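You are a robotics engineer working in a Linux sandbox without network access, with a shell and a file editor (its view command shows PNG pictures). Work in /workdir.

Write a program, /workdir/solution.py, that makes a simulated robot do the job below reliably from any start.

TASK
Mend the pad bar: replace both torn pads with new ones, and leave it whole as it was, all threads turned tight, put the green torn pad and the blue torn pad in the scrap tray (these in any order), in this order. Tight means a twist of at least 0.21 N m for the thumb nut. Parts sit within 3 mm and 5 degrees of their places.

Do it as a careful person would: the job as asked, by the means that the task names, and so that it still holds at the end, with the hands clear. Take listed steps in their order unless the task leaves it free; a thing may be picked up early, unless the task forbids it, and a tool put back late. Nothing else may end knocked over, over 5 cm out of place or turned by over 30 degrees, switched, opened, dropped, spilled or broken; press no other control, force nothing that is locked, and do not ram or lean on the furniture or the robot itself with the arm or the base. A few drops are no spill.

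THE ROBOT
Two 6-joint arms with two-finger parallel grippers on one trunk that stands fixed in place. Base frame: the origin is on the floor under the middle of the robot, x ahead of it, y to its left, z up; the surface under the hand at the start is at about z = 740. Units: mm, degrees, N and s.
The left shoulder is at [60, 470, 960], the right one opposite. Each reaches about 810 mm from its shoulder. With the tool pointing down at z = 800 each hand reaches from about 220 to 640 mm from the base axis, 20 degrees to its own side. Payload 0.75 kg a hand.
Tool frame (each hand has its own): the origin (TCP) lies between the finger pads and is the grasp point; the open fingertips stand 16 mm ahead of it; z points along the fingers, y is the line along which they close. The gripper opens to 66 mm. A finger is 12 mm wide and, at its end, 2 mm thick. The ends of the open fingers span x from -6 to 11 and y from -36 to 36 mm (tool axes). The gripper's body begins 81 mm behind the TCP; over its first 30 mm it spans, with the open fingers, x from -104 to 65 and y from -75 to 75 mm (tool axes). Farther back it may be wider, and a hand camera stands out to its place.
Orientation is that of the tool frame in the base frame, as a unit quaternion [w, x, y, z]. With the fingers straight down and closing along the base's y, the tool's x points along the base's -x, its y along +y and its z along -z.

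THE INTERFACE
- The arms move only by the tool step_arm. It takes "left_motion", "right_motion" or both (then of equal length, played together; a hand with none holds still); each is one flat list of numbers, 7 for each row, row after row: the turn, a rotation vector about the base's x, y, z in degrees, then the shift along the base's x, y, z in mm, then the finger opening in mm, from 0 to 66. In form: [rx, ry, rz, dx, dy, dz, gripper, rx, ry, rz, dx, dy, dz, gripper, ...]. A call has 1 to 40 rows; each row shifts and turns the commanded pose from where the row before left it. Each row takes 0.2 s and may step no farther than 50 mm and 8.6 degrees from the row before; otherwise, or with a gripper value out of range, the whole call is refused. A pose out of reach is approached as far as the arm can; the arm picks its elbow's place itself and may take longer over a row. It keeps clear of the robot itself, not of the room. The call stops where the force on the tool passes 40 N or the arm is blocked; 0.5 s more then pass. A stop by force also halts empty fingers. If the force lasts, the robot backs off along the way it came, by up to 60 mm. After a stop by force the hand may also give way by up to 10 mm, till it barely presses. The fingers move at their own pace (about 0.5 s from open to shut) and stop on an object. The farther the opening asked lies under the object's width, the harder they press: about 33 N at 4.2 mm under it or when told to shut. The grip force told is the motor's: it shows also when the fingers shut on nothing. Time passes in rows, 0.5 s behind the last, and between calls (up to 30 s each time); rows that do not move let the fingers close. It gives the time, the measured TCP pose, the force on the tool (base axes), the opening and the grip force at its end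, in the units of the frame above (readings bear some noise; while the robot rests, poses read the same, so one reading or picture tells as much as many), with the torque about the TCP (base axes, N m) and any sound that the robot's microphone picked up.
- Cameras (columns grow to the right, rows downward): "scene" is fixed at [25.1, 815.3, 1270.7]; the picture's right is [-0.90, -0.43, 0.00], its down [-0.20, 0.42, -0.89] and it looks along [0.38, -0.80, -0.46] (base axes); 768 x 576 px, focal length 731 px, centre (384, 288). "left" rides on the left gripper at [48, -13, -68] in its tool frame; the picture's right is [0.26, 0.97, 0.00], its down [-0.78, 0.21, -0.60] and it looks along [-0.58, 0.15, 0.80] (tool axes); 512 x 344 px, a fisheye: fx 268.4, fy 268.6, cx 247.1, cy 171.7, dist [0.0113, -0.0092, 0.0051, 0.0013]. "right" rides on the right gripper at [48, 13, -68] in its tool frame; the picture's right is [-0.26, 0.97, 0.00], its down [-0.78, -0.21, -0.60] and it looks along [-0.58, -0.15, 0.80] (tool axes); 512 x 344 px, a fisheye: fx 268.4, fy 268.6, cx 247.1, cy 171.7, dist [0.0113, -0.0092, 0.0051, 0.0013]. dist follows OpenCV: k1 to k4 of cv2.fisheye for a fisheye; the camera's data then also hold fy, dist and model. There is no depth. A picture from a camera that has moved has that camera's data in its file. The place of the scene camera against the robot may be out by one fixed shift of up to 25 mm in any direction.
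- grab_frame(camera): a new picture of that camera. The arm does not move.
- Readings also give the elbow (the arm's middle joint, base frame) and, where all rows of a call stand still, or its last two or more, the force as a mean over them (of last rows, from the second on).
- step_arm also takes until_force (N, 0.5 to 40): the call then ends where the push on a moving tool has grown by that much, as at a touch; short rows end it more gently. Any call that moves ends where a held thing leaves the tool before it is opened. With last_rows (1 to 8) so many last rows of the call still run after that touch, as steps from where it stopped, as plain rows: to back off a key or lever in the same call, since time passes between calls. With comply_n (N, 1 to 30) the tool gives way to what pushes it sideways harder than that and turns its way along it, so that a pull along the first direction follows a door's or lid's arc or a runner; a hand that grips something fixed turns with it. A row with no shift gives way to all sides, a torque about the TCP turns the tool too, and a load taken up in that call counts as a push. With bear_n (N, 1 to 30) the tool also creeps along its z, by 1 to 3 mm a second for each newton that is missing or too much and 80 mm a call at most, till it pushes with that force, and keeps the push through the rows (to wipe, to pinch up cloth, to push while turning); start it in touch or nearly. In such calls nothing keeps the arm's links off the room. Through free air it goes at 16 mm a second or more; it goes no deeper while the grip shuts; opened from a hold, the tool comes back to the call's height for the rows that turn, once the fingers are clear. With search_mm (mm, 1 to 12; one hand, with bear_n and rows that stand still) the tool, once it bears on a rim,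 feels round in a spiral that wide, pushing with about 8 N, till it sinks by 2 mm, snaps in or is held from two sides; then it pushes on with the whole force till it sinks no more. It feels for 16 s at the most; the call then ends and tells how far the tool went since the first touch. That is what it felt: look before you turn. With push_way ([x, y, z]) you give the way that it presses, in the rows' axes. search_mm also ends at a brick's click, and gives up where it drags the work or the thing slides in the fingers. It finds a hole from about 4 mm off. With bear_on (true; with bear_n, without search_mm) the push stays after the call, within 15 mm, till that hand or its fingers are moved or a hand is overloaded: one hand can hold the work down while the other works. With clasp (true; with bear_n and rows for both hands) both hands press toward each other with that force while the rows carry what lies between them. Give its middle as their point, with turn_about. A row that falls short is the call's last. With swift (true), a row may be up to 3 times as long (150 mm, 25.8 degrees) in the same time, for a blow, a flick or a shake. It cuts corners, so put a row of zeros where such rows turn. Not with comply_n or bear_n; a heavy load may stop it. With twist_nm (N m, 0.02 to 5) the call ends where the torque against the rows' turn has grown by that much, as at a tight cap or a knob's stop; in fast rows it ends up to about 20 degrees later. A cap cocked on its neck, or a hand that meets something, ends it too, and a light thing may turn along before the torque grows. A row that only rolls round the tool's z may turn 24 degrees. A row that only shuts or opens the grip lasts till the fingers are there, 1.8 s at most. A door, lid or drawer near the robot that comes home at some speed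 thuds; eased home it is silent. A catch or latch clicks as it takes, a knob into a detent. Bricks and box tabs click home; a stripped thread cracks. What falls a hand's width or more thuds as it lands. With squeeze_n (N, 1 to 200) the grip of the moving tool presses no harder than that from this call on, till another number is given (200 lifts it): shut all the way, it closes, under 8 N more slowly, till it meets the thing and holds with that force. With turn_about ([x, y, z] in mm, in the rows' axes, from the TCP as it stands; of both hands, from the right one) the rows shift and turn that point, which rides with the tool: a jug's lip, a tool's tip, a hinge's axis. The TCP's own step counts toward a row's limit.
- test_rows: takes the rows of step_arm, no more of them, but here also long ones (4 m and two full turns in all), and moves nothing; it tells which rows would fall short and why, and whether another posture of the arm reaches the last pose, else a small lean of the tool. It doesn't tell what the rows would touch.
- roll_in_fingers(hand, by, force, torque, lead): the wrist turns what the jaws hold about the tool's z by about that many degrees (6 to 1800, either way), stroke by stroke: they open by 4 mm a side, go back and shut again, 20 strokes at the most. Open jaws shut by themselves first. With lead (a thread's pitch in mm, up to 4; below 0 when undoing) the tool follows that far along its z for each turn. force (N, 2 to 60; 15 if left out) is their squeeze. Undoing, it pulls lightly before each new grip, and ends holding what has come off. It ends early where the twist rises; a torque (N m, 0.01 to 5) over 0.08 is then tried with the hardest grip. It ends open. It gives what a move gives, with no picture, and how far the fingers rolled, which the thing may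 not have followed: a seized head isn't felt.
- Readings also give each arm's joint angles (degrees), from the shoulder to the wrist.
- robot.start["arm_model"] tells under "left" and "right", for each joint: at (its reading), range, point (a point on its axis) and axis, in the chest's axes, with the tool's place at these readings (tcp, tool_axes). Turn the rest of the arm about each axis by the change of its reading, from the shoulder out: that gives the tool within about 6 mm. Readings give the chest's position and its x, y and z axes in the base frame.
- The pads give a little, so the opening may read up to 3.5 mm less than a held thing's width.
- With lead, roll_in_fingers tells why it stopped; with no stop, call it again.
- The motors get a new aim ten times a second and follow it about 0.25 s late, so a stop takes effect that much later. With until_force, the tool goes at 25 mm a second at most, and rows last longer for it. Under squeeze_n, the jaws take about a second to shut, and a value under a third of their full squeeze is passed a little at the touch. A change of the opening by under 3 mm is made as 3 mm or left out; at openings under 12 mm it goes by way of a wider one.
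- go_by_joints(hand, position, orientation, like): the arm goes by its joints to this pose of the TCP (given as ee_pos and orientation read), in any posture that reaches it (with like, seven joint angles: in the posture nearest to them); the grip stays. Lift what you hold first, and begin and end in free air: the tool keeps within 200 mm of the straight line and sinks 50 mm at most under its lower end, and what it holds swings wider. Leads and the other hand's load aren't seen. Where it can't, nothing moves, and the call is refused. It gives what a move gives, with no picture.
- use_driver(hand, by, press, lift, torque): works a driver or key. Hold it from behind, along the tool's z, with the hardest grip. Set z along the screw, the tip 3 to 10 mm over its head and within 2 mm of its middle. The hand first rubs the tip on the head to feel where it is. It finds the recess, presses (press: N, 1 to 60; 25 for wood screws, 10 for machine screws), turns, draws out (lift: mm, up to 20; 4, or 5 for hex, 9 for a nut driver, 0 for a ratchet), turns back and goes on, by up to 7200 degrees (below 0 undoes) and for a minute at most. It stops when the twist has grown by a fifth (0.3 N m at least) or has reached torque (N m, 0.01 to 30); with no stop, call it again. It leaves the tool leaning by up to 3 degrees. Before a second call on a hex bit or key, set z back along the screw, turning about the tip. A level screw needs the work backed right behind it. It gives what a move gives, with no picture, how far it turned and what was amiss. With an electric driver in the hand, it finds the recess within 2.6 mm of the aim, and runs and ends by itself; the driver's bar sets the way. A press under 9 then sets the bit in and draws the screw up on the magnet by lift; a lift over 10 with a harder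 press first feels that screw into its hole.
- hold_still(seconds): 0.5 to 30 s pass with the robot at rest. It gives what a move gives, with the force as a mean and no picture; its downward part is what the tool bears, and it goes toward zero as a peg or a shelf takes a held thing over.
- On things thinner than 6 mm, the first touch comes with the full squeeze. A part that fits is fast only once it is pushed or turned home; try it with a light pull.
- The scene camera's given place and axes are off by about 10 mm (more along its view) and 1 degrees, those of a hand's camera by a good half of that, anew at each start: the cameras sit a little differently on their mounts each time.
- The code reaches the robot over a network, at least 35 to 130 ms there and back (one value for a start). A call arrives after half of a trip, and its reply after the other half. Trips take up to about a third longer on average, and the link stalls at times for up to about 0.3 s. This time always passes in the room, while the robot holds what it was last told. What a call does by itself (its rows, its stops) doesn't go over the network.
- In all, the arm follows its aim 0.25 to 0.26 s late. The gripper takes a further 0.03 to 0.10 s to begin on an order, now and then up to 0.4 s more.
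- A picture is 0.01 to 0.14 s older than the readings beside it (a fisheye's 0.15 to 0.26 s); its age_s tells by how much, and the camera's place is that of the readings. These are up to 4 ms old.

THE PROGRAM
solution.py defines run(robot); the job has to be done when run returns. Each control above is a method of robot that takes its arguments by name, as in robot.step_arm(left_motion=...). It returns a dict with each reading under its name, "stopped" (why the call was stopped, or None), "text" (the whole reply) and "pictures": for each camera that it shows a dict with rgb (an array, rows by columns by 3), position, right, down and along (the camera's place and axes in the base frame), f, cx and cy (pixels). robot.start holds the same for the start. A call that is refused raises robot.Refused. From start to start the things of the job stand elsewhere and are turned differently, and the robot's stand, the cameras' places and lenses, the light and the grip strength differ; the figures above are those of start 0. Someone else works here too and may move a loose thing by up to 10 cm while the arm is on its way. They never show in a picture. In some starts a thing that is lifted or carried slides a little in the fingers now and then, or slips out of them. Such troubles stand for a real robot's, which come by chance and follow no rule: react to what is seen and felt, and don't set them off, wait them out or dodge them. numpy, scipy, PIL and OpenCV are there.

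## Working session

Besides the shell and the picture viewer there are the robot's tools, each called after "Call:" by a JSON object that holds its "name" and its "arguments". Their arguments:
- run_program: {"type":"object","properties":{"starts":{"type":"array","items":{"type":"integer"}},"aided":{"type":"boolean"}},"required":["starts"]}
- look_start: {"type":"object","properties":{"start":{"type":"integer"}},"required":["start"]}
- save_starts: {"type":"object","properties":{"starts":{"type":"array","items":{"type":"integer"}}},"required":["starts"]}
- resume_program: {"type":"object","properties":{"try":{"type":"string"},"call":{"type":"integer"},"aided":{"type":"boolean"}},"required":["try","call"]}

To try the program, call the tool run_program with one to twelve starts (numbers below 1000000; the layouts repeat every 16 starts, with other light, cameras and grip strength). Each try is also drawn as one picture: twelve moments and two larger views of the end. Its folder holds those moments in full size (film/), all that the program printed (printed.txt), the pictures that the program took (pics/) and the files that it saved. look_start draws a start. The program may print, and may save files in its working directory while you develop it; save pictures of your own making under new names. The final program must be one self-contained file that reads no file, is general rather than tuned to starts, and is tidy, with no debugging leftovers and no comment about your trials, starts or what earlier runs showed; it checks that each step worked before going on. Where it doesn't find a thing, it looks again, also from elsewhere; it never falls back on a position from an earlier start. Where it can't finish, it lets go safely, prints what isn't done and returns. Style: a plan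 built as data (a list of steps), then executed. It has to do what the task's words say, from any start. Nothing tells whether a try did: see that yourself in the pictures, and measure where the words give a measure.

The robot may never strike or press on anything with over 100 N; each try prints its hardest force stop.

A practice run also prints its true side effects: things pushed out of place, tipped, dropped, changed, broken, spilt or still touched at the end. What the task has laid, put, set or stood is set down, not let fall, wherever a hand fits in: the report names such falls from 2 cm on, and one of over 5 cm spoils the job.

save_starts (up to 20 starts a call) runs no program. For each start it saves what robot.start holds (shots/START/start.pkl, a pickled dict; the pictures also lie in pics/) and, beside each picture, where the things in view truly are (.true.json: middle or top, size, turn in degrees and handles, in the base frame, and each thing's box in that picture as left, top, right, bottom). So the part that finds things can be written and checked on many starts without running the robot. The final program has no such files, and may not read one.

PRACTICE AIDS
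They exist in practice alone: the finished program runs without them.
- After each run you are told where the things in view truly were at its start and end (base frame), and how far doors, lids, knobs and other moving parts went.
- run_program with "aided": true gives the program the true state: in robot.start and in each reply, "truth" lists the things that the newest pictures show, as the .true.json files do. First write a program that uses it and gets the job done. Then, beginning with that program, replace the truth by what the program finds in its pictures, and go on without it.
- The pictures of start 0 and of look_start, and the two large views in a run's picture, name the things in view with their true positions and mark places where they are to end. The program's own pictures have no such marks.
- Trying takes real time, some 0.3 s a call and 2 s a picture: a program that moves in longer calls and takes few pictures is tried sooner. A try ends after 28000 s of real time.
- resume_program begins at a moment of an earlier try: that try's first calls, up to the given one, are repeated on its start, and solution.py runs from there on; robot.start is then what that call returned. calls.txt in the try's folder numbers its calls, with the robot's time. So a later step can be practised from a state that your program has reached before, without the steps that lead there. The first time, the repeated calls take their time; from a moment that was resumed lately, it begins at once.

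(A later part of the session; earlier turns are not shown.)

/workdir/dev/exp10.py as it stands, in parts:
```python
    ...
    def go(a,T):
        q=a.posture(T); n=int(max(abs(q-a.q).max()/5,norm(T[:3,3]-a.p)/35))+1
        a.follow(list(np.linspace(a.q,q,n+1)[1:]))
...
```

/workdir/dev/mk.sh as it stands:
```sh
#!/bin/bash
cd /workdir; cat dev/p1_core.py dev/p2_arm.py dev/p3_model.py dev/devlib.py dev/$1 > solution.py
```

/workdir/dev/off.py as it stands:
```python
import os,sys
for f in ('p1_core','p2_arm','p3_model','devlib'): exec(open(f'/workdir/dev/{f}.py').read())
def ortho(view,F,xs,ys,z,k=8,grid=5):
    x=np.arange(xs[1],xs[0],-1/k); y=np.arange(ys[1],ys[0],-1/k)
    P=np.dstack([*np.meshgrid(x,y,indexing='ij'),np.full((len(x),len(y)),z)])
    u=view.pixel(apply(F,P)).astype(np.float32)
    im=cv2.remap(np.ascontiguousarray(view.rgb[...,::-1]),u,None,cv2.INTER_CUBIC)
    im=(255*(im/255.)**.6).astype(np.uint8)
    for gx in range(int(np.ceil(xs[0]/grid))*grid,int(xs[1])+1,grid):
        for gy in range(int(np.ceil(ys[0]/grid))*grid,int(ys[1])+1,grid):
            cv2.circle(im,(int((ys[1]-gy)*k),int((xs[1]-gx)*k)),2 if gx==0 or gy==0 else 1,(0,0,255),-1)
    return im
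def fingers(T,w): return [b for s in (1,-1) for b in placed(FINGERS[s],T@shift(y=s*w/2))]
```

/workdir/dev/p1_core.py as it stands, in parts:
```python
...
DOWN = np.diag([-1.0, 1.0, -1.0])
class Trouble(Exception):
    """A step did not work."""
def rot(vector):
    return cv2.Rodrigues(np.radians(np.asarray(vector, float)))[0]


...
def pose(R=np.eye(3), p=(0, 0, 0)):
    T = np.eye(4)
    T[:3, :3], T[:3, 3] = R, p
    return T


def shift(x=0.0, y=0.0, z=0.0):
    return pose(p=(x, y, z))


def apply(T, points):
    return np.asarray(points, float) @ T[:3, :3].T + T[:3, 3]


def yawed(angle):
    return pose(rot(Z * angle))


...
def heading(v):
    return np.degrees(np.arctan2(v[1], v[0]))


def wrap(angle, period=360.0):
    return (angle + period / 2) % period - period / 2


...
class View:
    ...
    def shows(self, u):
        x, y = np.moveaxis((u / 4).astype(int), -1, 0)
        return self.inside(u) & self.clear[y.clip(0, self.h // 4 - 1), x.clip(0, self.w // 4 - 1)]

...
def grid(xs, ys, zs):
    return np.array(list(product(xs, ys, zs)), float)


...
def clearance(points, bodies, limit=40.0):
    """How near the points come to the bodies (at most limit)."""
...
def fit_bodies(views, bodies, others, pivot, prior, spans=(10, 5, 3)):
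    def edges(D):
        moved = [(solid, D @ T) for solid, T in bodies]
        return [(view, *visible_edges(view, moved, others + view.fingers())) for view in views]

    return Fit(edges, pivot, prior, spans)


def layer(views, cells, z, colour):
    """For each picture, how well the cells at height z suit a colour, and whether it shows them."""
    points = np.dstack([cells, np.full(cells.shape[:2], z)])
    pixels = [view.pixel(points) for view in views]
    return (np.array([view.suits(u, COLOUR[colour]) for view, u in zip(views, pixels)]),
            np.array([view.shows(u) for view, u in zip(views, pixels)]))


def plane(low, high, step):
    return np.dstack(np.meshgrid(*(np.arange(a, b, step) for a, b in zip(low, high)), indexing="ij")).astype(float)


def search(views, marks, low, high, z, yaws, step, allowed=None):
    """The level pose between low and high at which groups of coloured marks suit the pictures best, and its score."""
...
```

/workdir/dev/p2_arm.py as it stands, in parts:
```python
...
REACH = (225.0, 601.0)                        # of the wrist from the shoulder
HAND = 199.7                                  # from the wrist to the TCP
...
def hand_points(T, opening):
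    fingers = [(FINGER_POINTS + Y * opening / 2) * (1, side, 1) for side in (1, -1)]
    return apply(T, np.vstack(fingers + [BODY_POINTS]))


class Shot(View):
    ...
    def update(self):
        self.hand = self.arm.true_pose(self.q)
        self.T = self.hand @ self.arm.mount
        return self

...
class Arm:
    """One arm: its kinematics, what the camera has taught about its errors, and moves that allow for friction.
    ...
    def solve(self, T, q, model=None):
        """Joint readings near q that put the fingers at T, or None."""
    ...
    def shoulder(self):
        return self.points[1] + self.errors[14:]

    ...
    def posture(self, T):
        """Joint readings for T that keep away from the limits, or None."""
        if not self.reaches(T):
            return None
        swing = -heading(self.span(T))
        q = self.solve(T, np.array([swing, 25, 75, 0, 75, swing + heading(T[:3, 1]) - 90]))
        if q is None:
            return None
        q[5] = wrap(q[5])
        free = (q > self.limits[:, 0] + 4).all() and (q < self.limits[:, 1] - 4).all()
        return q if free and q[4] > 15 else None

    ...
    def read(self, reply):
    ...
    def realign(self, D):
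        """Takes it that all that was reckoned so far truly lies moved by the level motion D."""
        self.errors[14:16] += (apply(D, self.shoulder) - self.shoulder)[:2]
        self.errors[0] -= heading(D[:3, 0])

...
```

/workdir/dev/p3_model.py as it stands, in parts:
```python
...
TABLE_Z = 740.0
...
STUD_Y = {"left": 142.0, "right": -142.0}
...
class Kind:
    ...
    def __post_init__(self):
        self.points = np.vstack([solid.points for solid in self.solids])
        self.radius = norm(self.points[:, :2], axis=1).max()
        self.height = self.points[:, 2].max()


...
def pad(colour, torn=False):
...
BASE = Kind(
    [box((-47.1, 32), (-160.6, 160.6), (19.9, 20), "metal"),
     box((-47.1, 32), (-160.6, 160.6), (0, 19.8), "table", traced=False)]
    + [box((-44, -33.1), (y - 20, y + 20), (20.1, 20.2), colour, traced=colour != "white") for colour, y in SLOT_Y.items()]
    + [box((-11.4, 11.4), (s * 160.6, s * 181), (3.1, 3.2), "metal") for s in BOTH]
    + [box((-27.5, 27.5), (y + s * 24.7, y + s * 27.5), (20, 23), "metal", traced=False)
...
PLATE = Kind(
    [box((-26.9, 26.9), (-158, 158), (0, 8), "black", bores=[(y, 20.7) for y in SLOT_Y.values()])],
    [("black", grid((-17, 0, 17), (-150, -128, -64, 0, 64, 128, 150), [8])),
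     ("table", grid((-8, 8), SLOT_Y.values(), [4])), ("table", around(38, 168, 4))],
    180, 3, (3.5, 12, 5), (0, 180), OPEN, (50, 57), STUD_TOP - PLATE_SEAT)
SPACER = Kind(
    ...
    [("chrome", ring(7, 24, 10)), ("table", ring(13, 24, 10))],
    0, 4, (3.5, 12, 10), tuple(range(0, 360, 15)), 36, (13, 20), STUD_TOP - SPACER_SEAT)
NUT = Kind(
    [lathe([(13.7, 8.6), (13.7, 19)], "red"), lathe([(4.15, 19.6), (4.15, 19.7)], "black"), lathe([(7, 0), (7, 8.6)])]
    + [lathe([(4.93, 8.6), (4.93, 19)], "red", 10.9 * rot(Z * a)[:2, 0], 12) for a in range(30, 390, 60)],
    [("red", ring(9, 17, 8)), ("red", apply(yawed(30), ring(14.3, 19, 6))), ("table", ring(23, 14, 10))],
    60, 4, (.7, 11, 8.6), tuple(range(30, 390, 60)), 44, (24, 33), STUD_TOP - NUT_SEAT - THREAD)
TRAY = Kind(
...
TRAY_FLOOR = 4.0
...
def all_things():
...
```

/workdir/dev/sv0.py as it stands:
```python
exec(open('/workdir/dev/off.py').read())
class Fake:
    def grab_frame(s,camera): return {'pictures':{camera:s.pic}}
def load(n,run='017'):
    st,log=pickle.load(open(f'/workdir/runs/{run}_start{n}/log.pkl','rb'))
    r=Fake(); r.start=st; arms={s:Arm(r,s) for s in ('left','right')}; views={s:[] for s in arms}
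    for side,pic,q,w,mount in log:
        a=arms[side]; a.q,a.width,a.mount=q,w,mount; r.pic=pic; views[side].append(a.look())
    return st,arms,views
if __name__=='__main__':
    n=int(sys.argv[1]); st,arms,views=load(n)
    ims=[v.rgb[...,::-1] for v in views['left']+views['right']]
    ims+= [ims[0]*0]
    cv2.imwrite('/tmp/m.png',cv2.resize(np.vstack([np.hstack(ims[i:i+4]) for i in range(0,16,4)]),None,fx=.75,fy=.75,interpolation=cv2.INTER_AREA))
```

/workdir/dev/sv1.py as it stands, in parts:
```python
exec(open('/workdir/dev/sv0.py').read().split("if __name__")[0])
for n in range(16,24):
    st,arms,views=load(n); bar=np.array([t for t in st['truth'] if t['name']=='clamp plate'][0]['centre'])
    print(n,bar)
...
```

```bash
cd /workdir/dev; python3 - <<'E'
s=open('p2_arm.py').read()
s=s.replace('''        swing = -heading(self.span(T))
        q = self.solve(T, np.array([swing, 25, 75, 0, 75, swing + heading(T[:3, 1]) - 90]))
''','''        swing = -self.outward * heading(self.span(T))
        q = self.solve(T, np.array([swing, 25, 75, 0, 75, swing + self.outward * (heading(T[:3, 1]) - 90)]))
''')
s=s.replace("self.errors[0] -= heading(D[:3, 0])","self.errors[0] -= self.outward * heading(D[:3, 0])")
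open('p2_arm.py','w').write(s)
s=open('p3_model.py').read()
s=s.replace("60, 4, (.7, 11, 8.6)","60, 4, (.7, 5.8, 13.8)").replace("tuple(range(0, 360, 15)), 36","tuple(range(0, 360, 30)), 36")
s=s.replace('''        self.height = self.points[:, 2].max()
''','''        low, high = self.points.min(0), self.points.max(0)
        self.height = high[2]
        self.cloud = grid(*(np.linspace(a, b, int((b - a) / 15) + 2) for a, b in zip(low, high)))

    def grasp(self, yaw, lean):
        """The hand's pose against the thing."""
        x, z, height = self.pinch
        return shift(z=height) @ yawed(yaw) @ pose(rot(Y * lean) @ DOWN) @ shift(-x, 0, -z)

    def yaws(self, step):
        return np.arange(0, self.period or 1, step)
''')
open('p3_model.py','w').write(s)
E
cat > p4_bench.py <<'E'
# ---------------------------------------------------------------- what is where, and what can be reached

AREA = np.array([(150, -550), (850, 700)])  # the part of the table that is searched
CELL = 5
LEANS = (0, -8, 8, -14, 14, -20, 20, -26, 26, -32)


def strain(spans):
    """How unwelcome these shoulder-to-wrist spans are: the arm is least exact stretched out or folded up."""
    far, near = norm(spans, axis=-1), norm(spans[..., :2], axis=-1)
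    cost = (np.maximum(far - 500, 0) / 55) ** 2 + (np.maximum(320 - near, 0) / 55) ** 2
    return np.where((far < REACH[1]) & (near > REACH[0]), cost, np.inf)


class Bench:
    """The things on the table: finding them in pictures, and choosing grasps and places for them."""

    def __init__(self, arms):
        self.arms = arms
        self.things = all_things()
        self.bar = self.things["bar"]
        self.floor = None  # the cells of the table on which nothing unknown stands

    def standing(self, *left_out):
        left_out += tuple(arm.load for arm in self.arms)
        return [thing for thing in self.things.values() if thing.T is not None and thing not in left_out]

    def bodies(self, *left_out):
        return [body for thing in self.standing(*left_out) for body in thing.bodies()]

    def seat(self, thing):
        return self.bar.T @ thing.seat

    def room(self, points, *left_out):
        """How far the points keep from the table and from the berths of the things."""
        return min([points[:, 2].min() - TABLE_Z]
                   + [clearance(points, thing.bodies()) - thing.kind.berth for thing in self.standing(*left_out)])

    # ---- finding

    def localise(self, view, spans=(10, 5, 3)):
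        """Corrects the arm that took the picture by the parts of the bar that it shows."""
        firm = [thing for thing in self.standing() if thing.firm]
        arm = view.arm
        others = self.bodies(*firm) + (arm.load.bodies(view.hand @ arm.hold) if arm.load else [])
        return arm.localise(view, [body for thing in firm for body in thing.bodies()], others, spans) is not None

    def align(self, views):
        """Finds the bar in an arm's first pictures and ties that arm to it."""
        sightings = [(*search([view], BASE.marks, *AREA, TABLE_Z, range(-45, 46, 3), 4), view) for view in views]
        sightings = sorted((s for s in sightings if s[1] > .45), key=lambda s: -s[1])
        if not sightings:
            return False
        T, _, best = sightings[0]
        if self.bar.T is None:
            for thing in self.things.values():
                if thing.seat is not None and not thing.name.startswith("new"):
                    thing.T, thing.seated, thing.firm = T @ thing.seat, True, True
        best.arm.realign(self.bar.T @ inv(T))
        if not self.localise(best, (15, 15, 10, 5, 3, 3)):
            return False
        for _, _, view in sightings[1:]:
            self.localise(view, (20, 15, 10, 5, 3, 3))
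        return True

    def find(self, thing, views, within=None):
        """Finds a thing that stands on the table, anywhere or within so far of where it was."""
        kind = thing.kind
        low, high = AREA if within is None else (thing.T[:2, 3] - within, thing.T[:2, 3] + within)
        step = np.clip(kind.radius / 12, 1.5, 6)

        def vacant(cells):
            return np.prod([norm(cells - other.T[:2, 3], axis=2) > other.kind.radius
                            for other in self.standing(thing) if other.kind is kind or other.seated and other.kind.radius < 50]
                           + [np.ones(cells.shape[:2])], axis=0)

        yaws = kind.yaws(np.degrees(step / kind.radius))
        T, score = search([view.update() for view in views], kind.marks, low, high, TABLE_Z, yaws, step, vacant)
        prior = [2 * step, 2 * step, 2, .5, .5, 3 * np.degrees(step / kind.radius)]
        fit = fit_bodies(views, thing.bodies(T), self.bodies(thing), T[:3, 3], prior, (8, 5, 3, 3))
        self.note("find", thing, score, fit)
        if score < .45 or fit.found < 15 or fit.share < .4:
            return False
        T = fit.D @ T
        yaw, was = heading(T[:3, 0]), 0 if thing.T is None else heading(thing.T[:3, 0])
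        thing.T = shift(*T[:2, 3], TABLE_Z) @ yawed(was + wrap(yaw - was, kind.period) if kind.period else was)
        thing.seated = thing.firm = False
        return True

    def note(self, *what):
        pass

    def footprints(self, things):
        covered = np.zeros(plane(*AREA, CELL).shape[:2], np.uint8)
        for thing in things:
            cells = (apply(thing.T, thing.kind.points)[:, :2] - AREA[0]) / CELL
            cv2.fillConvexPoly(covered, cv2.convexHull(np.rint(cells[:, ::-1]).astype(np.int32)), 1)
        return covered

    def map_floor(self, views):
        like, shown = layer([view.update() for view in views], plane(*AREA, CELL), TABLE_Z, "table")
        seen = ((like * shown).max(0) > .5).astype(np.uint8)
        known = cv2.dilate(self.footprints(self.standing()), np.ones((9, 9)))
        self.floor = cv2.morphologyEx(seen | known, cv2.MORPH_CLOSE, np.ones((3, 3)))
        self.floor[[0, -1]] = self.floor[:, [0, -1]] = 0

    # ---- choosing

    def rise(self, thing, T):
        """How far a thing has to be lifted straight up from T to be free."""
        return 10 + (thing.kind.entry if T[2, 3] > TABLE_Z + 10 else 0)

    def effort(self, arm, thing, T, G):
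        hand = T @ G
        span = arm.span(hand)
        twisted = abs(wrap(heading(hand[:3, 1]) - 90 - heading(span)))
        return strain(np.array([span, span + Z * self.rise(thing, T)])).max() + (twisted / 130) ** 2

    def allows(self, arm, thing, T, G):
        """Whether the hand fits round the thing at T in the grasp G, and can come and go."""
        hands = [shift(z=z) @ T @ G for z in (0, self.rise(thing, T))]
        points = np.vstack([hand_points(hand, thing.kind.opening) for hand in hands])
        return self.room(points, thing) > 0 and all(arm.posture(hand) is not None for hand in hands)

    def grasps(self, thing, T):
        """(cost, arm, grasp) for each way to reach the thing at T, the easiest first."""
        ways = [(abs(lean) / 7, arm, thing.kind.grasp(yaw, lean))
                for arm, yaw, lean in product(self.arms, thing.kind.grips, LEANS)]
        ways = [(cost + self.effort(arm, thing, T, G), arm, G) for cost, arm, G in ways]
        return sorted((way for way in ways if way[0] < np.inf), key=lambda way: way[0])

    def leg(self, thing, T, goals):
        """The arm, grasp and goal with which the thing goes from T to one of the goals in one move, or None."""
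        ways = [(cost + self.effort(arm, thing, goal, G), i, arm, G, goal)
                for i, (cost, arm, G) in enumerate(self.grasps(thing, T)) for goal in goals]
        takes = {}
        for _, i, arm, G, goal in sorted((way for way in ways if way[0] < np.inf), key=lambda way: way[0]):
            if i not in takes:
                takes[i] = self.allows(arm, thing, T, G)
            if takes[i] and self.allows(arm, thing, goal, G):
                return arm, G, goal
        return None

    def spot(self, arm, thing, G, goals=()):
        """A free place on the table for the thing in the grasp G, from which it can go on to the goals; or None."""
        free = self.floor & ~self.footprints(self.standing(thing))
        space = cv2.distanceTransform(free, cv2.DIST_L2, 5) * CELL
        cells = plane(*AREA, 3 * CELL).reshape(-1, 2)
        spots = np.c_[cells, np.full(len(cells), TABLE_Z)]
        other = self.arms[1 - self.arms.index(arm)]
        beyond = norm(spots + Z * HAND - other.shoulder, axis=1)
        if goals:
            next_arm = min(self.arms, key=lambda a: norm(goals[0][:3, 3] - a.shoulder))
            errand = (np.maximum(norm(spots + Z * HAND - next_arm.shoulder, axis=1) - 520, 0) / 50) ** 2
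        else:
            errand = 2 * (beyond < REACH[1] + 90)
        errand = errand + norm(cells - thing.T[:2, 3], axis=1) / 200
        outline = thing.kind.cloud[thing.kind.cloud[:, 2] == thing.kind.cloud[:, 2].min()]
        costs, yaws = [], heading(thing.T[:3, 0]) + np.arange(0, 360, 15)
        for yaw in yaws:
            under = np.rint((cells[:, None] + apply(yawed(yaw), outline)[:, :2] - AREA[0]) / CELL).astype(int)
            margin = space[under[..., 0].clip(0, len(space) - 1), under[..., 1].clip(0, space.shape[1] - 1)].min(1)
            hand = yawed(yaw) @ G
            spans = spots + arm.span(hand)
            twisted = abs(wrap(heading(hand[:3, 1]) - 90 - heading(spans.T)))
            crowd = np.where(margin < 15, np.inf, (np.maximum(50 - margin, 0) / 15) ** 2)
            costs.append(errand + crowd + strain(spans) + (twisted / 130) ** 2 + abs(wrap(yaw - yaws[0])) / 200)
        costs = np.array(costs)
        for k, i in zip(*np.unravel_index(np.argsort(costs, axis=None)[:60], costs.shape)):
            T = shift(*spots[i]) @ yawed(yaws[k])
            if costs[k, i] < np.inf and self.allows(arm, thing, T, G) and (not goals or self.leg(thing, T, goals)):
                return T
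        return None

    def route(self, thing, goals):
        """The arm, grasp and end of the thing's next move toward the goals, or toward any free place."""
        way = goals and self.leg(thing, thing.T, goals)
        if way:
            return way
        for _, arm, G in self.grasps(thing, thing.T):
            if self.allows(arm, thing, thing.T, G):
                spot = self.spot(arm, thing, G, goals)
                if spot is not None:
                    return arm, G, spot
        raise Trouble(f"no hand can move the {thing.name}")

    def seats(self, thing):
        """The thing's seat, at each turn at which it fits there. The plate keeps its way round."""
        step = {PLATE.period: 360, 0: 30}.get(thing.kind.period, thing.kind.period if thing.kind is not NUT else 30)
        return [self.seat(thing) @ yawed(yaw) for yaw in range(0, 360, step)]

    def tray_places(self, thing):
        """Poses on the tray's floor that leave room for another pad."""
        tray = self.things["tray"]
        places = [tray.T @ shift(x, y, TRAY_FLOOR) @ yawed(yaw)
                  for x, y, yaw in product((-42, 42), (0, -14, 14), range(0, 360, 30))]
        bodies = self.bodies(thing)
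        return [T for T in places if clearance(apply(T, thing.kind.cloud[thing.kind.cloud[:, 2] > 5]), bodies) > 7]

    def sweep(self, nut):
        """How to turn a nut on its stud: the arm, its lean, and the lowest yaw and the width of a stroke."""
        seat, best = self.seat(nut), (np.inf,)
        for lean, arm in product([lean for lean in LEANS if lean <= 0], self.arms):
            middle = heading(seat[:3, 3] - arm.shoulder)
            at = shift(*seat[:3, 3])
            for arc in (300, 240, 180, 120, 60) if lean == 0 else (120, 60):
                grasps = [NUT.grasp(middle + turn, lean) for turn in np.linspace(-arc / 2 - 5, arc / 2 + 5, arc // 20 + 1)]
                cost = max(strain(arm.span(shift(z=15) @ at @ G)) for G in grasps) + abs(lean) / 5 + 60 / arc
                if cost < best[0] and all(self.allows(arm, nut, at, G) for G in grasps):
                    best = cost, arm, lean, middle - arc / 2, arc
        if best[0] == np.inf:
            raise Trouble(f"no hand can turn the {nut.name}")
        return best[1:]


E
sed -i 's/for f in (.*): exec/for f in ("p1_core","p2_arm","p3_model","p4_bench","devlib"): exec/' off.py
cat > sv2.py <<'E'
exec(open('/workdir/dev/sv0.py').read().split("if __name__")[0])
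Bench.note=lambda s,w,t,score,fit: print('   ',w,t.name,'%.2f'%score,fit.found,'%.2f'%fit.share,fit.x)
ims=[]
for n in map(int,sys.argv[1].split(',')):
    st,arms,views=load(n); bar=np.array([t for t in st['truth'] if t['name']=='clamp plate'][0]['centre'])
    b=Bench(list(arms.values())); t0=time.time()
    vs=views['left'][1:7]+views['right'][1:7]
    print(n,b.align(vs[:6]),b.align(vs[6:]),[a.errors[[0,1,2,3,4,5,14,15]] for a in b.arms])
    W=shift(bar[0],bar[1],740)@inv(b.bar.T)
    for name in ('leaflet','tray','new green pad','new blue pad'):
        t=b.things[name]; ok=b.find(t,vs)
        if ok:
            T=W@t.T; tr=min([x for x in st['truth'] if 'centre' in x],key=lambda x:norm(np.array(x['centre'][:2])-T[:2,3]))
            print('      ',tr['name'],T[:2,3]-tr['centre'][:2],wrap(heading(T[:3,0])-tr['yaw']-(90 if name=='leaflet' else 0),t.kind.period).round(1))
    b.map_floor(vs); print('  %.1fs'%(time.time()-t0))
    ims.append((b.floor*100+b.footprints(b.standing())*100)[::-1,::-1])
    pickle.dump(({k:{**t.__dict__,'kind':None} for k,t in b.things.items()},b.floor,[a.errors for a in b.arms]),open(f'/tmp/b{n}.pkl','wb'))
while len(ims)%4: ims.append(ims[0]*0)
cv2.imwrite('/tmp/m.png',np.vstack([np.hstack(ims[i:i+4]) for i in range(0,len(ims),4)]))
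E
python3 sv2.py 16,17,18,19,20,21,22,23
```

```text
16 True True [array([ 0.93, -0.78, -0.1 ,  6.24,  0.96,  0.11, 45.28, 33.09]), array([-0.78, -0.79,  0.74, -2.54, -0.38,  0.63, 13.8 , 34.04])]
    find leaflet 0.69 460 0.68 [-5.36 -2.78  7.17 -0.24  0.26  0.2 ]
       pad bar leaflet [0.85 0.54] -0.8
    find tray 0.63 201 0.38 [ 5.16  2.26  2.31 -0.11 -0.02  0.97]
    find new green pad 0.64 185 0.55 [ 0.72 -0.76 -0.05 -0.17  0.01 -4.52]
       silicone pad [ 0.66 -0.95] 1.1
    find new blue pad 0.63 145 0.61 [ 0.09 -1.44  1.03  0.03  0.   -1.45]
       silicone pad [0.65 0.57] 0.2
  5.4s
17 True True [array([  1.28,   0.16,  -0.19,  -2.94,  -0.96,   1.27, -18.52,   2.34]), array([ -0.48,  -0.37,   0.33,   2.91,  -1.72,   0.87, -16.28,  -0.55])]
    find leaflet 0.71 431 0.78 [ 3.8   0.6   1.69  0.41  0.32 -2.05]
       silicone pad [180.8 170.6] -164.0
    find tray 0.68 279 0.57 [ 3.73 -0.74  2.61 -0.22  0.41 -3.34]
       scrap tray [-1.27 -0.74] 0.1
    find new green pad 0.64 205 0.80 [ 2.92 -0.45  0.75 -0.03  0.01  0.54]
       silicone pad [ 1.01 -0.8 ] 0.2
    find new blue pad 0.65 273 0.76 [-1.27 -0.25  0.43 -0.06  0.07  4.27]
       silicone pad [-0.02 -0.94] 0.4
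  6.0s
18 True True [array([ 2.24, -0.22,  0.13,  1.37, -0.02,  1.33, 24.44, 21.5 ]), array([ -3.06,  -0.18,  -0.25,   0.12,   1.02,   0.72, -18.32,  23.66])]
    find leaflet 0.65 494 0.70 [-6.78  3.29  5.22 -0.75  0.18 -0.39]
       clamp plate [193.1   7.4] 10.0
    find tray 0.68 289 0.70 [ 3.79 -2.6   2.47  0.29  1.    2.1 ]
       steel spacer [ -32.96 -264.88] -5.7
    find new green pad 0.66 272 0.76 [ 2.18  1.03 -0.1  -0.12  0.04 -2.33]
       silicone pad [-0.31  0.32] 1.1
    find new blue pad 0.66 241 0.70 [-0.5  -0.81  0.17 -0.03 -0.16 -0.77]
       silicone pad [0.22 0.13] 0.9
  6.0s
19 True True [array([-0.23, -0.22,  0.03,  0.77, -1.95, -0.47, -8.82, 14.64]), array([ 0.43,  0.12,  0.11, -0.59,  1.49,  4.4 ,  6.41, 12.67])]
    find leaflet 0.68 551 0.80 [-1.6   1.58  1.42 -0.06  1.2  -1.33]
       pad bar leaflet [1.4  0.58] -0.4
    find tray 0.64 203 0.50 [ 8.94  2.76 -1.25  0.    0.68  0.62]
       scrap tray [3.94 1.76] 0.1
    find new green pad 0.67 221 0.74 [-0.06  0.89  0.91  0.05  0.11  1.39]
       silicone pad [ 0.81 -0.62] 0.7
    find new blue pad 0.68 204 0.71 [ 1.11  0.68 -1.76  0.11  0.02  1.66]
       silicone pad [2.61 0.6 ] -0.1
  7.7s
20 True True [array([  0.47,  -0.01,  -0.05,  -1.81,  -1.01,   1.36, -13.33,   0.3 ]), array([ 1.22,  0.47, -0.6 , -3.17,  0.9 ,  0.8 , -6.19,  0.37])]
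    find leaflet 0.69 526 0.70 [ 0.98 -0.31  3.31 -0.01 -0.01  0.27]
       pad bar leaflet [1.98 2.69] -0.4
    find tray 0.68 284 0.74 [ 1.82 -1.8  -0.43  0.26  0.15  1.92]
       scrap tray [0.82 0.2 ] 0.2
    find new green pad 0.70 252 0.69 [ 0.98  1.32  0.11  0.02  0.16 -0.53]
       silicone pad [0.68 0.8 ] 0.6
    find new blue pad 0.65 207 0.77 [-0.12 -0.12  1.01  0.01  0.1   4.6 ]
       silicone pad [-0.14  0.29] -0.2
  8.2s
21 True True [array([ -2.91,  -0.31,   0.27,  -0.02,  -1.24,  -3.5 , -28.09, -10.06]), array([  3.56,   0.29,  -0.22,  -0.45,  -0.86,   0.22,  26.57, -11.85])]
    find leaflet 0.65 647 0.77 [-4.09  3.92  5.8   0.28  0.1  -0.59]
       pad bar leaflet [-1.03  0.12] -0.1
    find tray 0.65 328 0.60 [ 3.68  3.95 -1.55 -0.21  1.09 -3.38]
       scrap tray [3.8  0.38] 0.0
    find new green pad 0.69 155 0.81 [-0.98 -0.59 -0.64 -0.03  0.05  2.14]
       silicone pad [0.39 1.57] 0.2
    find new blue pad 0.67 105 0.64 [ 0.12 -1.51 -0.25  0.04 -0.04  4.91]
       silicone pad [ 2.46 -1.24] 0.1
  6.8s
22 True True [array([ -1.73,   0.33,  -0.01,  -4.23,  -1.37,   0.5 , -35.54, -20.82]), array([  2.38,  -0.63,   0.45,   1.16,   1.41,   2.17,  20.19, -15.34])]
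    find leaflet 0.67 633 0.75 [-4.37 -1.76  5.54 -0.03  0.5   0.24]
       pad bar leaflet [-1.56  0.63] -0.3
    find tray 0.69 256 0.68 [-0.64 -0.86  1.18  0.02  0.68  1.73]
       scrap tray [-1.06  1.11] -0.2
    find new green pad 0.69 142 0.68 [-1.46  0.18  2.3   0.07 -0.05 -3.79]
       silicone pad [-1.29  0.64] 0.7
    find new blue pad 0.67 302 0.83 [ 0.04 -0.54 -0.16 -0.    0.04 -2.98]
       silicone pad [-0.17  0.3 ] 0.4
  7.3s
23 True True [array([-0.53, -0.12, -0.26,  1.66,  0.7 , -1.08,  9.74,  5.78]), array([-0.98, -0.19,  0.03,  2.12, -0.07, -3.32,  6.77,  3.92])]
    find leaflet 0.67 697 0.78 [-1.33 -1.47  2.9   0.14  1.45 -0.97]
       pad bar leaflet [0.67 1.53] 0.5
    find tray 0.68 269 0.50 [ 1.53  1.08  0.52 -0.52  0.68 -0.01]
       scrap tray [0.53 0.08] -0.5
    find new green pad 0.70 119 0.71 [ 1.    0.94  1.05  0.05  0.07 -2.43]
       silicone pad [-0.32 -0.39] -0.1
    find new blue pad 0.66 257 0.74 [-1.79 -0.22  0.49 -0.    0.1   2.28]
       silicone pad [0.25 0.34] -0.6
  6.4s
```

View /tmp/m.png

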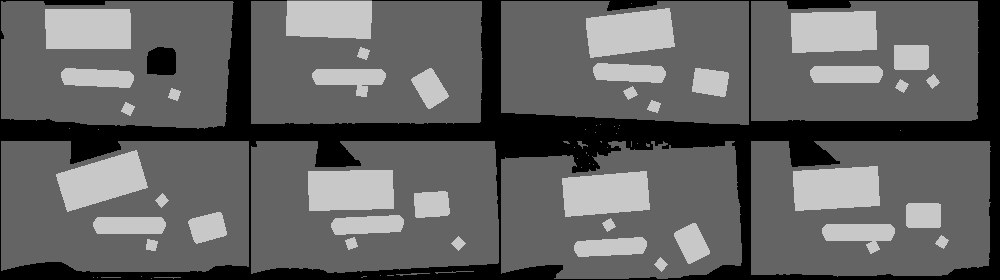

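```bash
cd /workdir/dev; sed -i 's/fit.share < .4:/fit.share < .3:/' p4_bench.py; cat > pl0.py <<'E'
exec(open('/workdir/dev/off.py').read())
import json,glob
class Fake: pass
def layout(n):
    r=Fake(); r.start=pickle.load(open(f'/workdir/shots/{n}/start.pkl','rb'))
    b=Bench([Arm(r,s) for s in ('left','right')]); tr={}
    for f in glob.glob(f'/workdir/shots/{n}/pics/*.true.json'):
        for t in json.load(open(f))['things']:
            c=t.get('centre') or t.get('top'); tr[t['name'],c[0],c[1],c[2]>775]=t['yaw']
    B=[shift(x,y,740) for (nm,x,y,_) in tr if nm=='clamp plate'][0]
    for t in b.things.values():
        if t.seat is not None and not t.name.startswith('new'): t.T,t.seated=B@t.seat,True
    pads=[shift(x,y,740)@yawed(v) for (nm,x,y,hi),v in tr.items() if nm=='silicone pad' and not hi]
    b.things['tray'].T=[shift(x,y,740)@yawed(v) for (nm,x,y,hi),v in tr.items() if nm=='scrap tray'][0]
    b.things['leaflet'].T=[shift(x,y,740)@yawed(v+90) for (nm,x,y,hi),v in tr.items() if 'leaflet' in nm][0]
    c=plane(*AREA,CELL); b.floor=((c[...,0]>200)&(c[...,0]<800)&(c[...,1]>-440)&(c[...,1]<650)).astype(np.uint8)
    return b,pads
def describe(arm,G,T0,T1):
    h=T0@G; return '%s lean%+d span%d>%d (%d,%d)'%(arm.side[0],np.degrees(np.arctan2(-G[2,0],-G[2,2])),norm(arm.span(h)),norm(arm.span(T1@G)),*T1[:2,3])
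ims=[]
for n in map(int,sys.argv[1].split(',')):
  for flip in (1,-1)[:int(sys.argv[2])]:
    b,pads=layout(n); th=b.things; t0=time.time(); out=[]
    th['new green pad'].T,th['new blue pad'].T=pads[::flip]
    def bring(name,goals):
        t=th[name]; o=[]
        for k in range(4):
            g=goals(t); arm,G,T=b.route(t,g); o.append(describe(arm,G,t.T,T)); t.T=T; t.seated=False
            if not g or any(T is x for x in g): break
        out.append(name+': '+' + '.join(o))
    try:
        for s in STUD_Y:
            t=th[s+' nut']; arm,lean,low,arc=b.sweep(t); G=NUT.grasp(30,lean); t.T=b.seat(t)@yawed(low+arc-30); T=b.spot(arm,t,G); out.append(f'{s} nut arc{arc} '+describe(arm,G,t.T,T)); t.T=T; t.seated=False
        for name in ('left spacer','right spacer','plate','torn green pad','torn blue pad'): bring(name,lambda t:[])
        ims.append((b.floor*100+b.footprints(b.standing())*100)[::-1,::-1])
        for name in ('new green pad','new blue pad','plate','left spacer','right spacer','left nut','right nut'): bring(name,b.seats); th[name].seated=True
        for name in ('torn green pad','torn blue pad'): bring(name,b.tray_places)
    except Trouble as e: out.append('FAIL '+str(e))
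    print(n,'%.0fs'%(time.time()-t0),' | '.join(o for o in out if len(sys.argv)>3 or 'FAIL' in o or ' + ' in o or 'lean+0' not in o))
while len(ims)%4: ims.append(ims[0]*0)
cv2.imwrite('/tmp/m.png',np.vstack([np.hstack(ims[i:i+4]) for i in range(0,len(ims),4)]))
E
python3 pl0.py 0,1,2,3,4,5,6,7,8,9,10,11,12,13,14,15 1
```

```text
0 0s FAIL no hand can move the plateTraceback (most recent call last):
  File "/workdir/dev/pl0.py", line 23, in <module>
    b,pads=layout(n); th=b.things; t0=time.time(); out=[]
           ~~~~~~^^^
  File "/workdir/dev/pl0.py", line 15, in layout
    b.things['leaflet'].T=[shift(x,y,740)@yawed(v+90) for (nm,x,y,hi),v in tr.items() if 'leaflet' in nm][0]
                          ~~~~~~~~~~~~~~~~~~~~~~~~~~~~~~~~~~~~~~~~~~~~~~~~~~~~~~~~~~~~~~~~~~~~~~~~~~~~~~~^^^
IndexError: list index out of range
```

```bash
cd /workdir/dev; sed -i "s/if 'leaflet' in nm\]\[0\]/if 'leaflet' in nm]+[shift(B[0,3]+230,B[1,3],740)]; b.things['leaflet'].T=b.things['leaflet'].T[0]/" pl0.py; python3 - <<'E'
exec(open('/workdir/dev/pl0.py').read().split('ims=[]')[0])
b,pads=layout(0); t=b.things['plate']
for k in ('left nut','right nut','left spacer','right spacer'): b.things[k].T=None
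for c,arm,G in b.grasps(t,t.T)[:4]:
    print(c,arm.side,b.allows(arm,t,t.T,G),[(x.name,round(clearance(hand_points(t.T@G,66),x.bodies()),1)) for x in b.standing(t)])
E
```

```text
0.07457883485004037 left False [('bar', np.float64(13.0)), ('tray', 40.0), ('leaflet', 40.0), ('torn green pad', np.float64(21.5)), ('red pad', np.float64(-11.0)), ('white pad', np.float64(-11.0)), ('torn blue pad', np.float64(21.5))]
1.2092616016914293 left False [('bar', np.float64(12.4)), ('tray', 40.0), ('leaflet', 40.0), ('torn green pad', np.float64(21.2)), ('red pad', np.float64(-11.7)), ('white pad', np.float64(-11.7)), ('torn blue pad', np.float64(21.2))]
1.2268283955107577 left False [('bar', np.float64(13.0)), ('tray', 40.0), ('leaflet', 40.0), ('torn green pad', np.float64(21.5)), ('red pad', np.float64(-11.0)), ('white pad', np.float64(-11.0)), ('torn blue pad', np.float64(21.5))]
1.2270762861655575 left False [('bar', np.float64(12.3)), ('tray', 40.0), ('leaflet', 40.0), ('torn green pad', np.float64(21.7)), ('red pad', np.float64(-10.4)), ('white pad', np.float64(-10.4)), ('torn blue pad', np.float64(21.7))]
```

```bash
cd /workdir/dev; sed -i 's/(3.5, 12, 5), (0, 180)/(3.5, 12, 5), (90, 270)/' p3_model.py; python3 pl0.py 0,1,2,3,4,5,6,7,8,9,10,11,12,13,14,15 1
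```

```text
Still running in the background as job /tmp/bash_jobs.1000/8795cae77782 (pid 2888).
```

View /tmp/m.png

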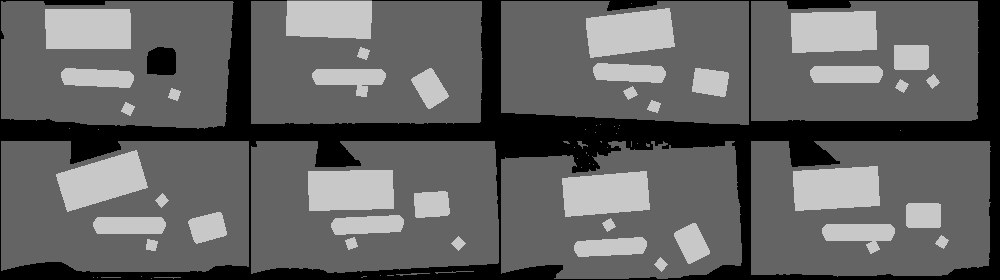

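```bash
kill -- -$(cat /tmp/bash_jobs.1000/8795cae77782/pid); cat /tmp/bash_jobs.1000/8795cae77782/stdout; cd /workdir/dev; for n in 0 1 2 3; do timeout 40 python3 -u pl0.py $n 1 v; done
```

```text
0 4s left nut arc300 l lean+0 span400>331 (390,440) | right nut arc300 l lean+0 span560>382 (315,185) | left spacer: l lean+0 span401>319 (330,305) | right spacer: l lean+0 span562>311 (270,245) | plate: l lean+0 span465>385 (435,545) | torn green pad: l lean+0 span415>420 (480,440) | torn blue pad: l lean+0 span526>268 (315,395) | new green pad: l lean+0 span485>415 (435,296) | new blue pad: r lean+0 span417>515 (285,-10) + l lean+0 span532>526 (435,104) | plate: l lean+0 span385>465 (435,200) | left spacer: l lean+0 span319>401 (435,342) | right spacer: l lean+0 span311>562 (435,58) | left nut: l lean+0 span332>401 (435,342) | right nut: l lean+0 span383>561 (435,58) | torn green pad: l lean+0 span421>505 (285,20) + r lean+0 span542>545 (510,-167) | torn blue pad: l lean+0 span268>506 (285,20) + r lean+0 span542>591 (510,-83)
1 1s left nut arc300 l lean+0 span447>391 (450,440) | right nut arc300 l lean+0 span594>396 (375,230) | left spacer: l lean+0 span448>345 (375,335) | right spacer: l lean+14 span547>355 (330,170) | plate: l lean+0 span506>442 (495,530) | torn green pad: l lean+0 span460>310 (285,260) | torn blue pad: l lean+0 span563>304 (360,425) | FAIL no hand can move the new green pad
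2 2s left nut arc300 l lean+0 span511>465 (495,305) | right nut arc300 r lean+0 span571>465 (420,-175) | left spacer: l lean+0 span512>428 (375,185) | right spacer: r lean+8 span545>494 (495,-190) | plate: l lean+8 span580>321 (270,200) | torn green pad: l lean+0 span536>385 (390,275) | torn blue pad: r lean+8 span582>370 (330,-190) | new green pad: l lean+0 span538>536 (485,146) | new blue pad: r lean+8 span439>582 (485,-46) | plate: l lean+8 span321>580 (485,50) | left spacer: l lean+0 span428>512 (485,192) | right spacer: r lean+8 span491>545 (485,-92) | left nut: l lean+0 span465>512 (485,192) | right nut: r lean+0 span466>572 (485,-92) | torn green pad: l lean+0 span385>506 (285,20) + r lean+0 span541>427 (456,-317) | torn blue pad: r lean+0 span391>396 (447,-400)
```

```bash
cd /workdir/dev; python3 - <<'E'
s=open('p4_bench.py').read()
a=s.index('def strain('); b=s.index('class Bench')
s=s[:a]+'''def effort(arm, hands, rise):
    """How unwelcome these poses are to an arm, which is least exact stretched out, folded up or twisted."""
    spans = hands[..., :3, 3] - HAND * hands[..., :3, 2] - arm.shoulder
    far, near = np.maximum(norm(spans, axis=-1), norm(spans + Z * rise, axis=-1)), norm(spans[..., :2], axis=-1)
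    twisted = wrap(heading(hands[..., :3, 1]) - 90 - heading(spans))
    cost = (np.maximum(far - 500, 0) / 55) ** 2 + (np.maximum(320 - near, 0) / 55) ** 2 + (twisted / 130) ** 2
    return np.where((far < REACH[1] - 1) & (near > REACH[0] + 1) & (abs(twisted) < 166), cost, np.inf)


def cheapest(costs, count=None):
    """The indices of the finite costs, the lowest first."""
    order = np.argsort(costs, axis=None)[:count]
    return zip(*np.unravel_index(order[np.isfinite(costs.flat[order])], costs.shape))


'''+s[b:]
a=s.index('    def effort(self'); b=s.index('    def allows')
s=s[:a]+s[b:]
a=s.index('    def grasps('); b=s.index('    def route(')
s=s[:a]+'''    def grasps(self, thing, T):
        """All grasps of the thing, and what each costs each arm where the thing stands at T."""
        grasps, leans = zip(*((thing.kind.grasp(yaw, lean), lean) for yaw, lean in product(thing.kind.grips, LEANS)))
        grasps = np.array(grasps)
        return grasps, np.array([effort(arm, T @ grasps, self.rise(thing, T)) + np.abs(leans) / 7 for arm in self.arms])

    def leg(self, thing, T, goals):
        """The arm, grasp and goal with which the thing goes from T to one of the goals in one move, or None."""
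        grasps, costs = self.grasps(thing, T)
        ends = np.array(goals) @ grasps[:, None]
        costs = costs[..., None] + [effort(arm, ends, self.rise(thing, goals[0])) for arm in self.arms]
        takes = {}
        for a, g, i in cheapest(costs):
            if (a, g) not in takes:
                takes[a, g] = self.allows(self.arms[a], thing, T, grasps[g])
            if takes[a, g] and self.allows(self.arms[a], thing, goals[i], grasps[g]):
                return self.arms[a], grasps[g], goals[i]
        return None

    def spot(self, arm, thing, G, goals=()):
        """A free place on the table for the thing in the grasp G, from which it can go on to the goals; or None."""
        space = cv2.distanceTransform(self.floor & ~self.footprints(self.standing(thing)), cv2.DIST_L2, 5) * CELL
        cells = plane(*AREA, 3 * CELL).reshape(-1, 2)
        turns = np.arange(-180, 180, 15)
        spots = np.tile(np.array([yawed(heading(thing.T[:3, 0]) + turn) for turn in turns])[:, None], (1, len(cells), 1, 1))
        spots[..., :2, 3], spots[..., 2, 3] = cells, TABLE_Z
        sole = thing.kind.cloud[thing.kind.cloud[:, 2] == 0]
        under = np.array([cells[:, None] + sole @ T[:2, :3].T for T in spots[:, 0]])
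        margin = space[tuple(np.rint((under - AREA[0]) / CELL).astype(int).clip(0, np.subtract(space.shape, 1)).T)].min(0).T
        costs = (np.where(margin < 15, np.inf, (np.maximum(50 - margin, 0) / 15) ** 2) + effort(arm, spots @ G, 10)
                 + norm(cells - thing.T[:2, 3], axis=1) / 200 + abs(turns[:, None]) / 200)
        if goals:
            ends = [(cost, a, grasps[g]) for grasps, table in (self.grasps(thing, goal) for goal in goals)
                    for a, g in cheapest(table, 4) for cost in [table[a, g]]]
            costs += 0
        else:
            other = self.arms[1 - self.arms.index(arm)]
            costs += 2 * (norm(cells - other.shoulder[:2], axis=1) < REACH[1] + 90)
        for index in cheapest(costs, 60):
            if self.allows(arm, thing, spots[index], G) and (not goals or self.leg(thing, spots[index], goals)):
                return spots[index]
        return None

'''+s[b:]
open('p4_bench.py','w').write(s)
s=open('p1_core.py').read()
s=s.replace("np.arctan2(v[1], v[0])","np.arctan2(v[..., 1], v[..., 0])")
open('p1_core.py','w').write(s)
E
```

```text
(no output)
```

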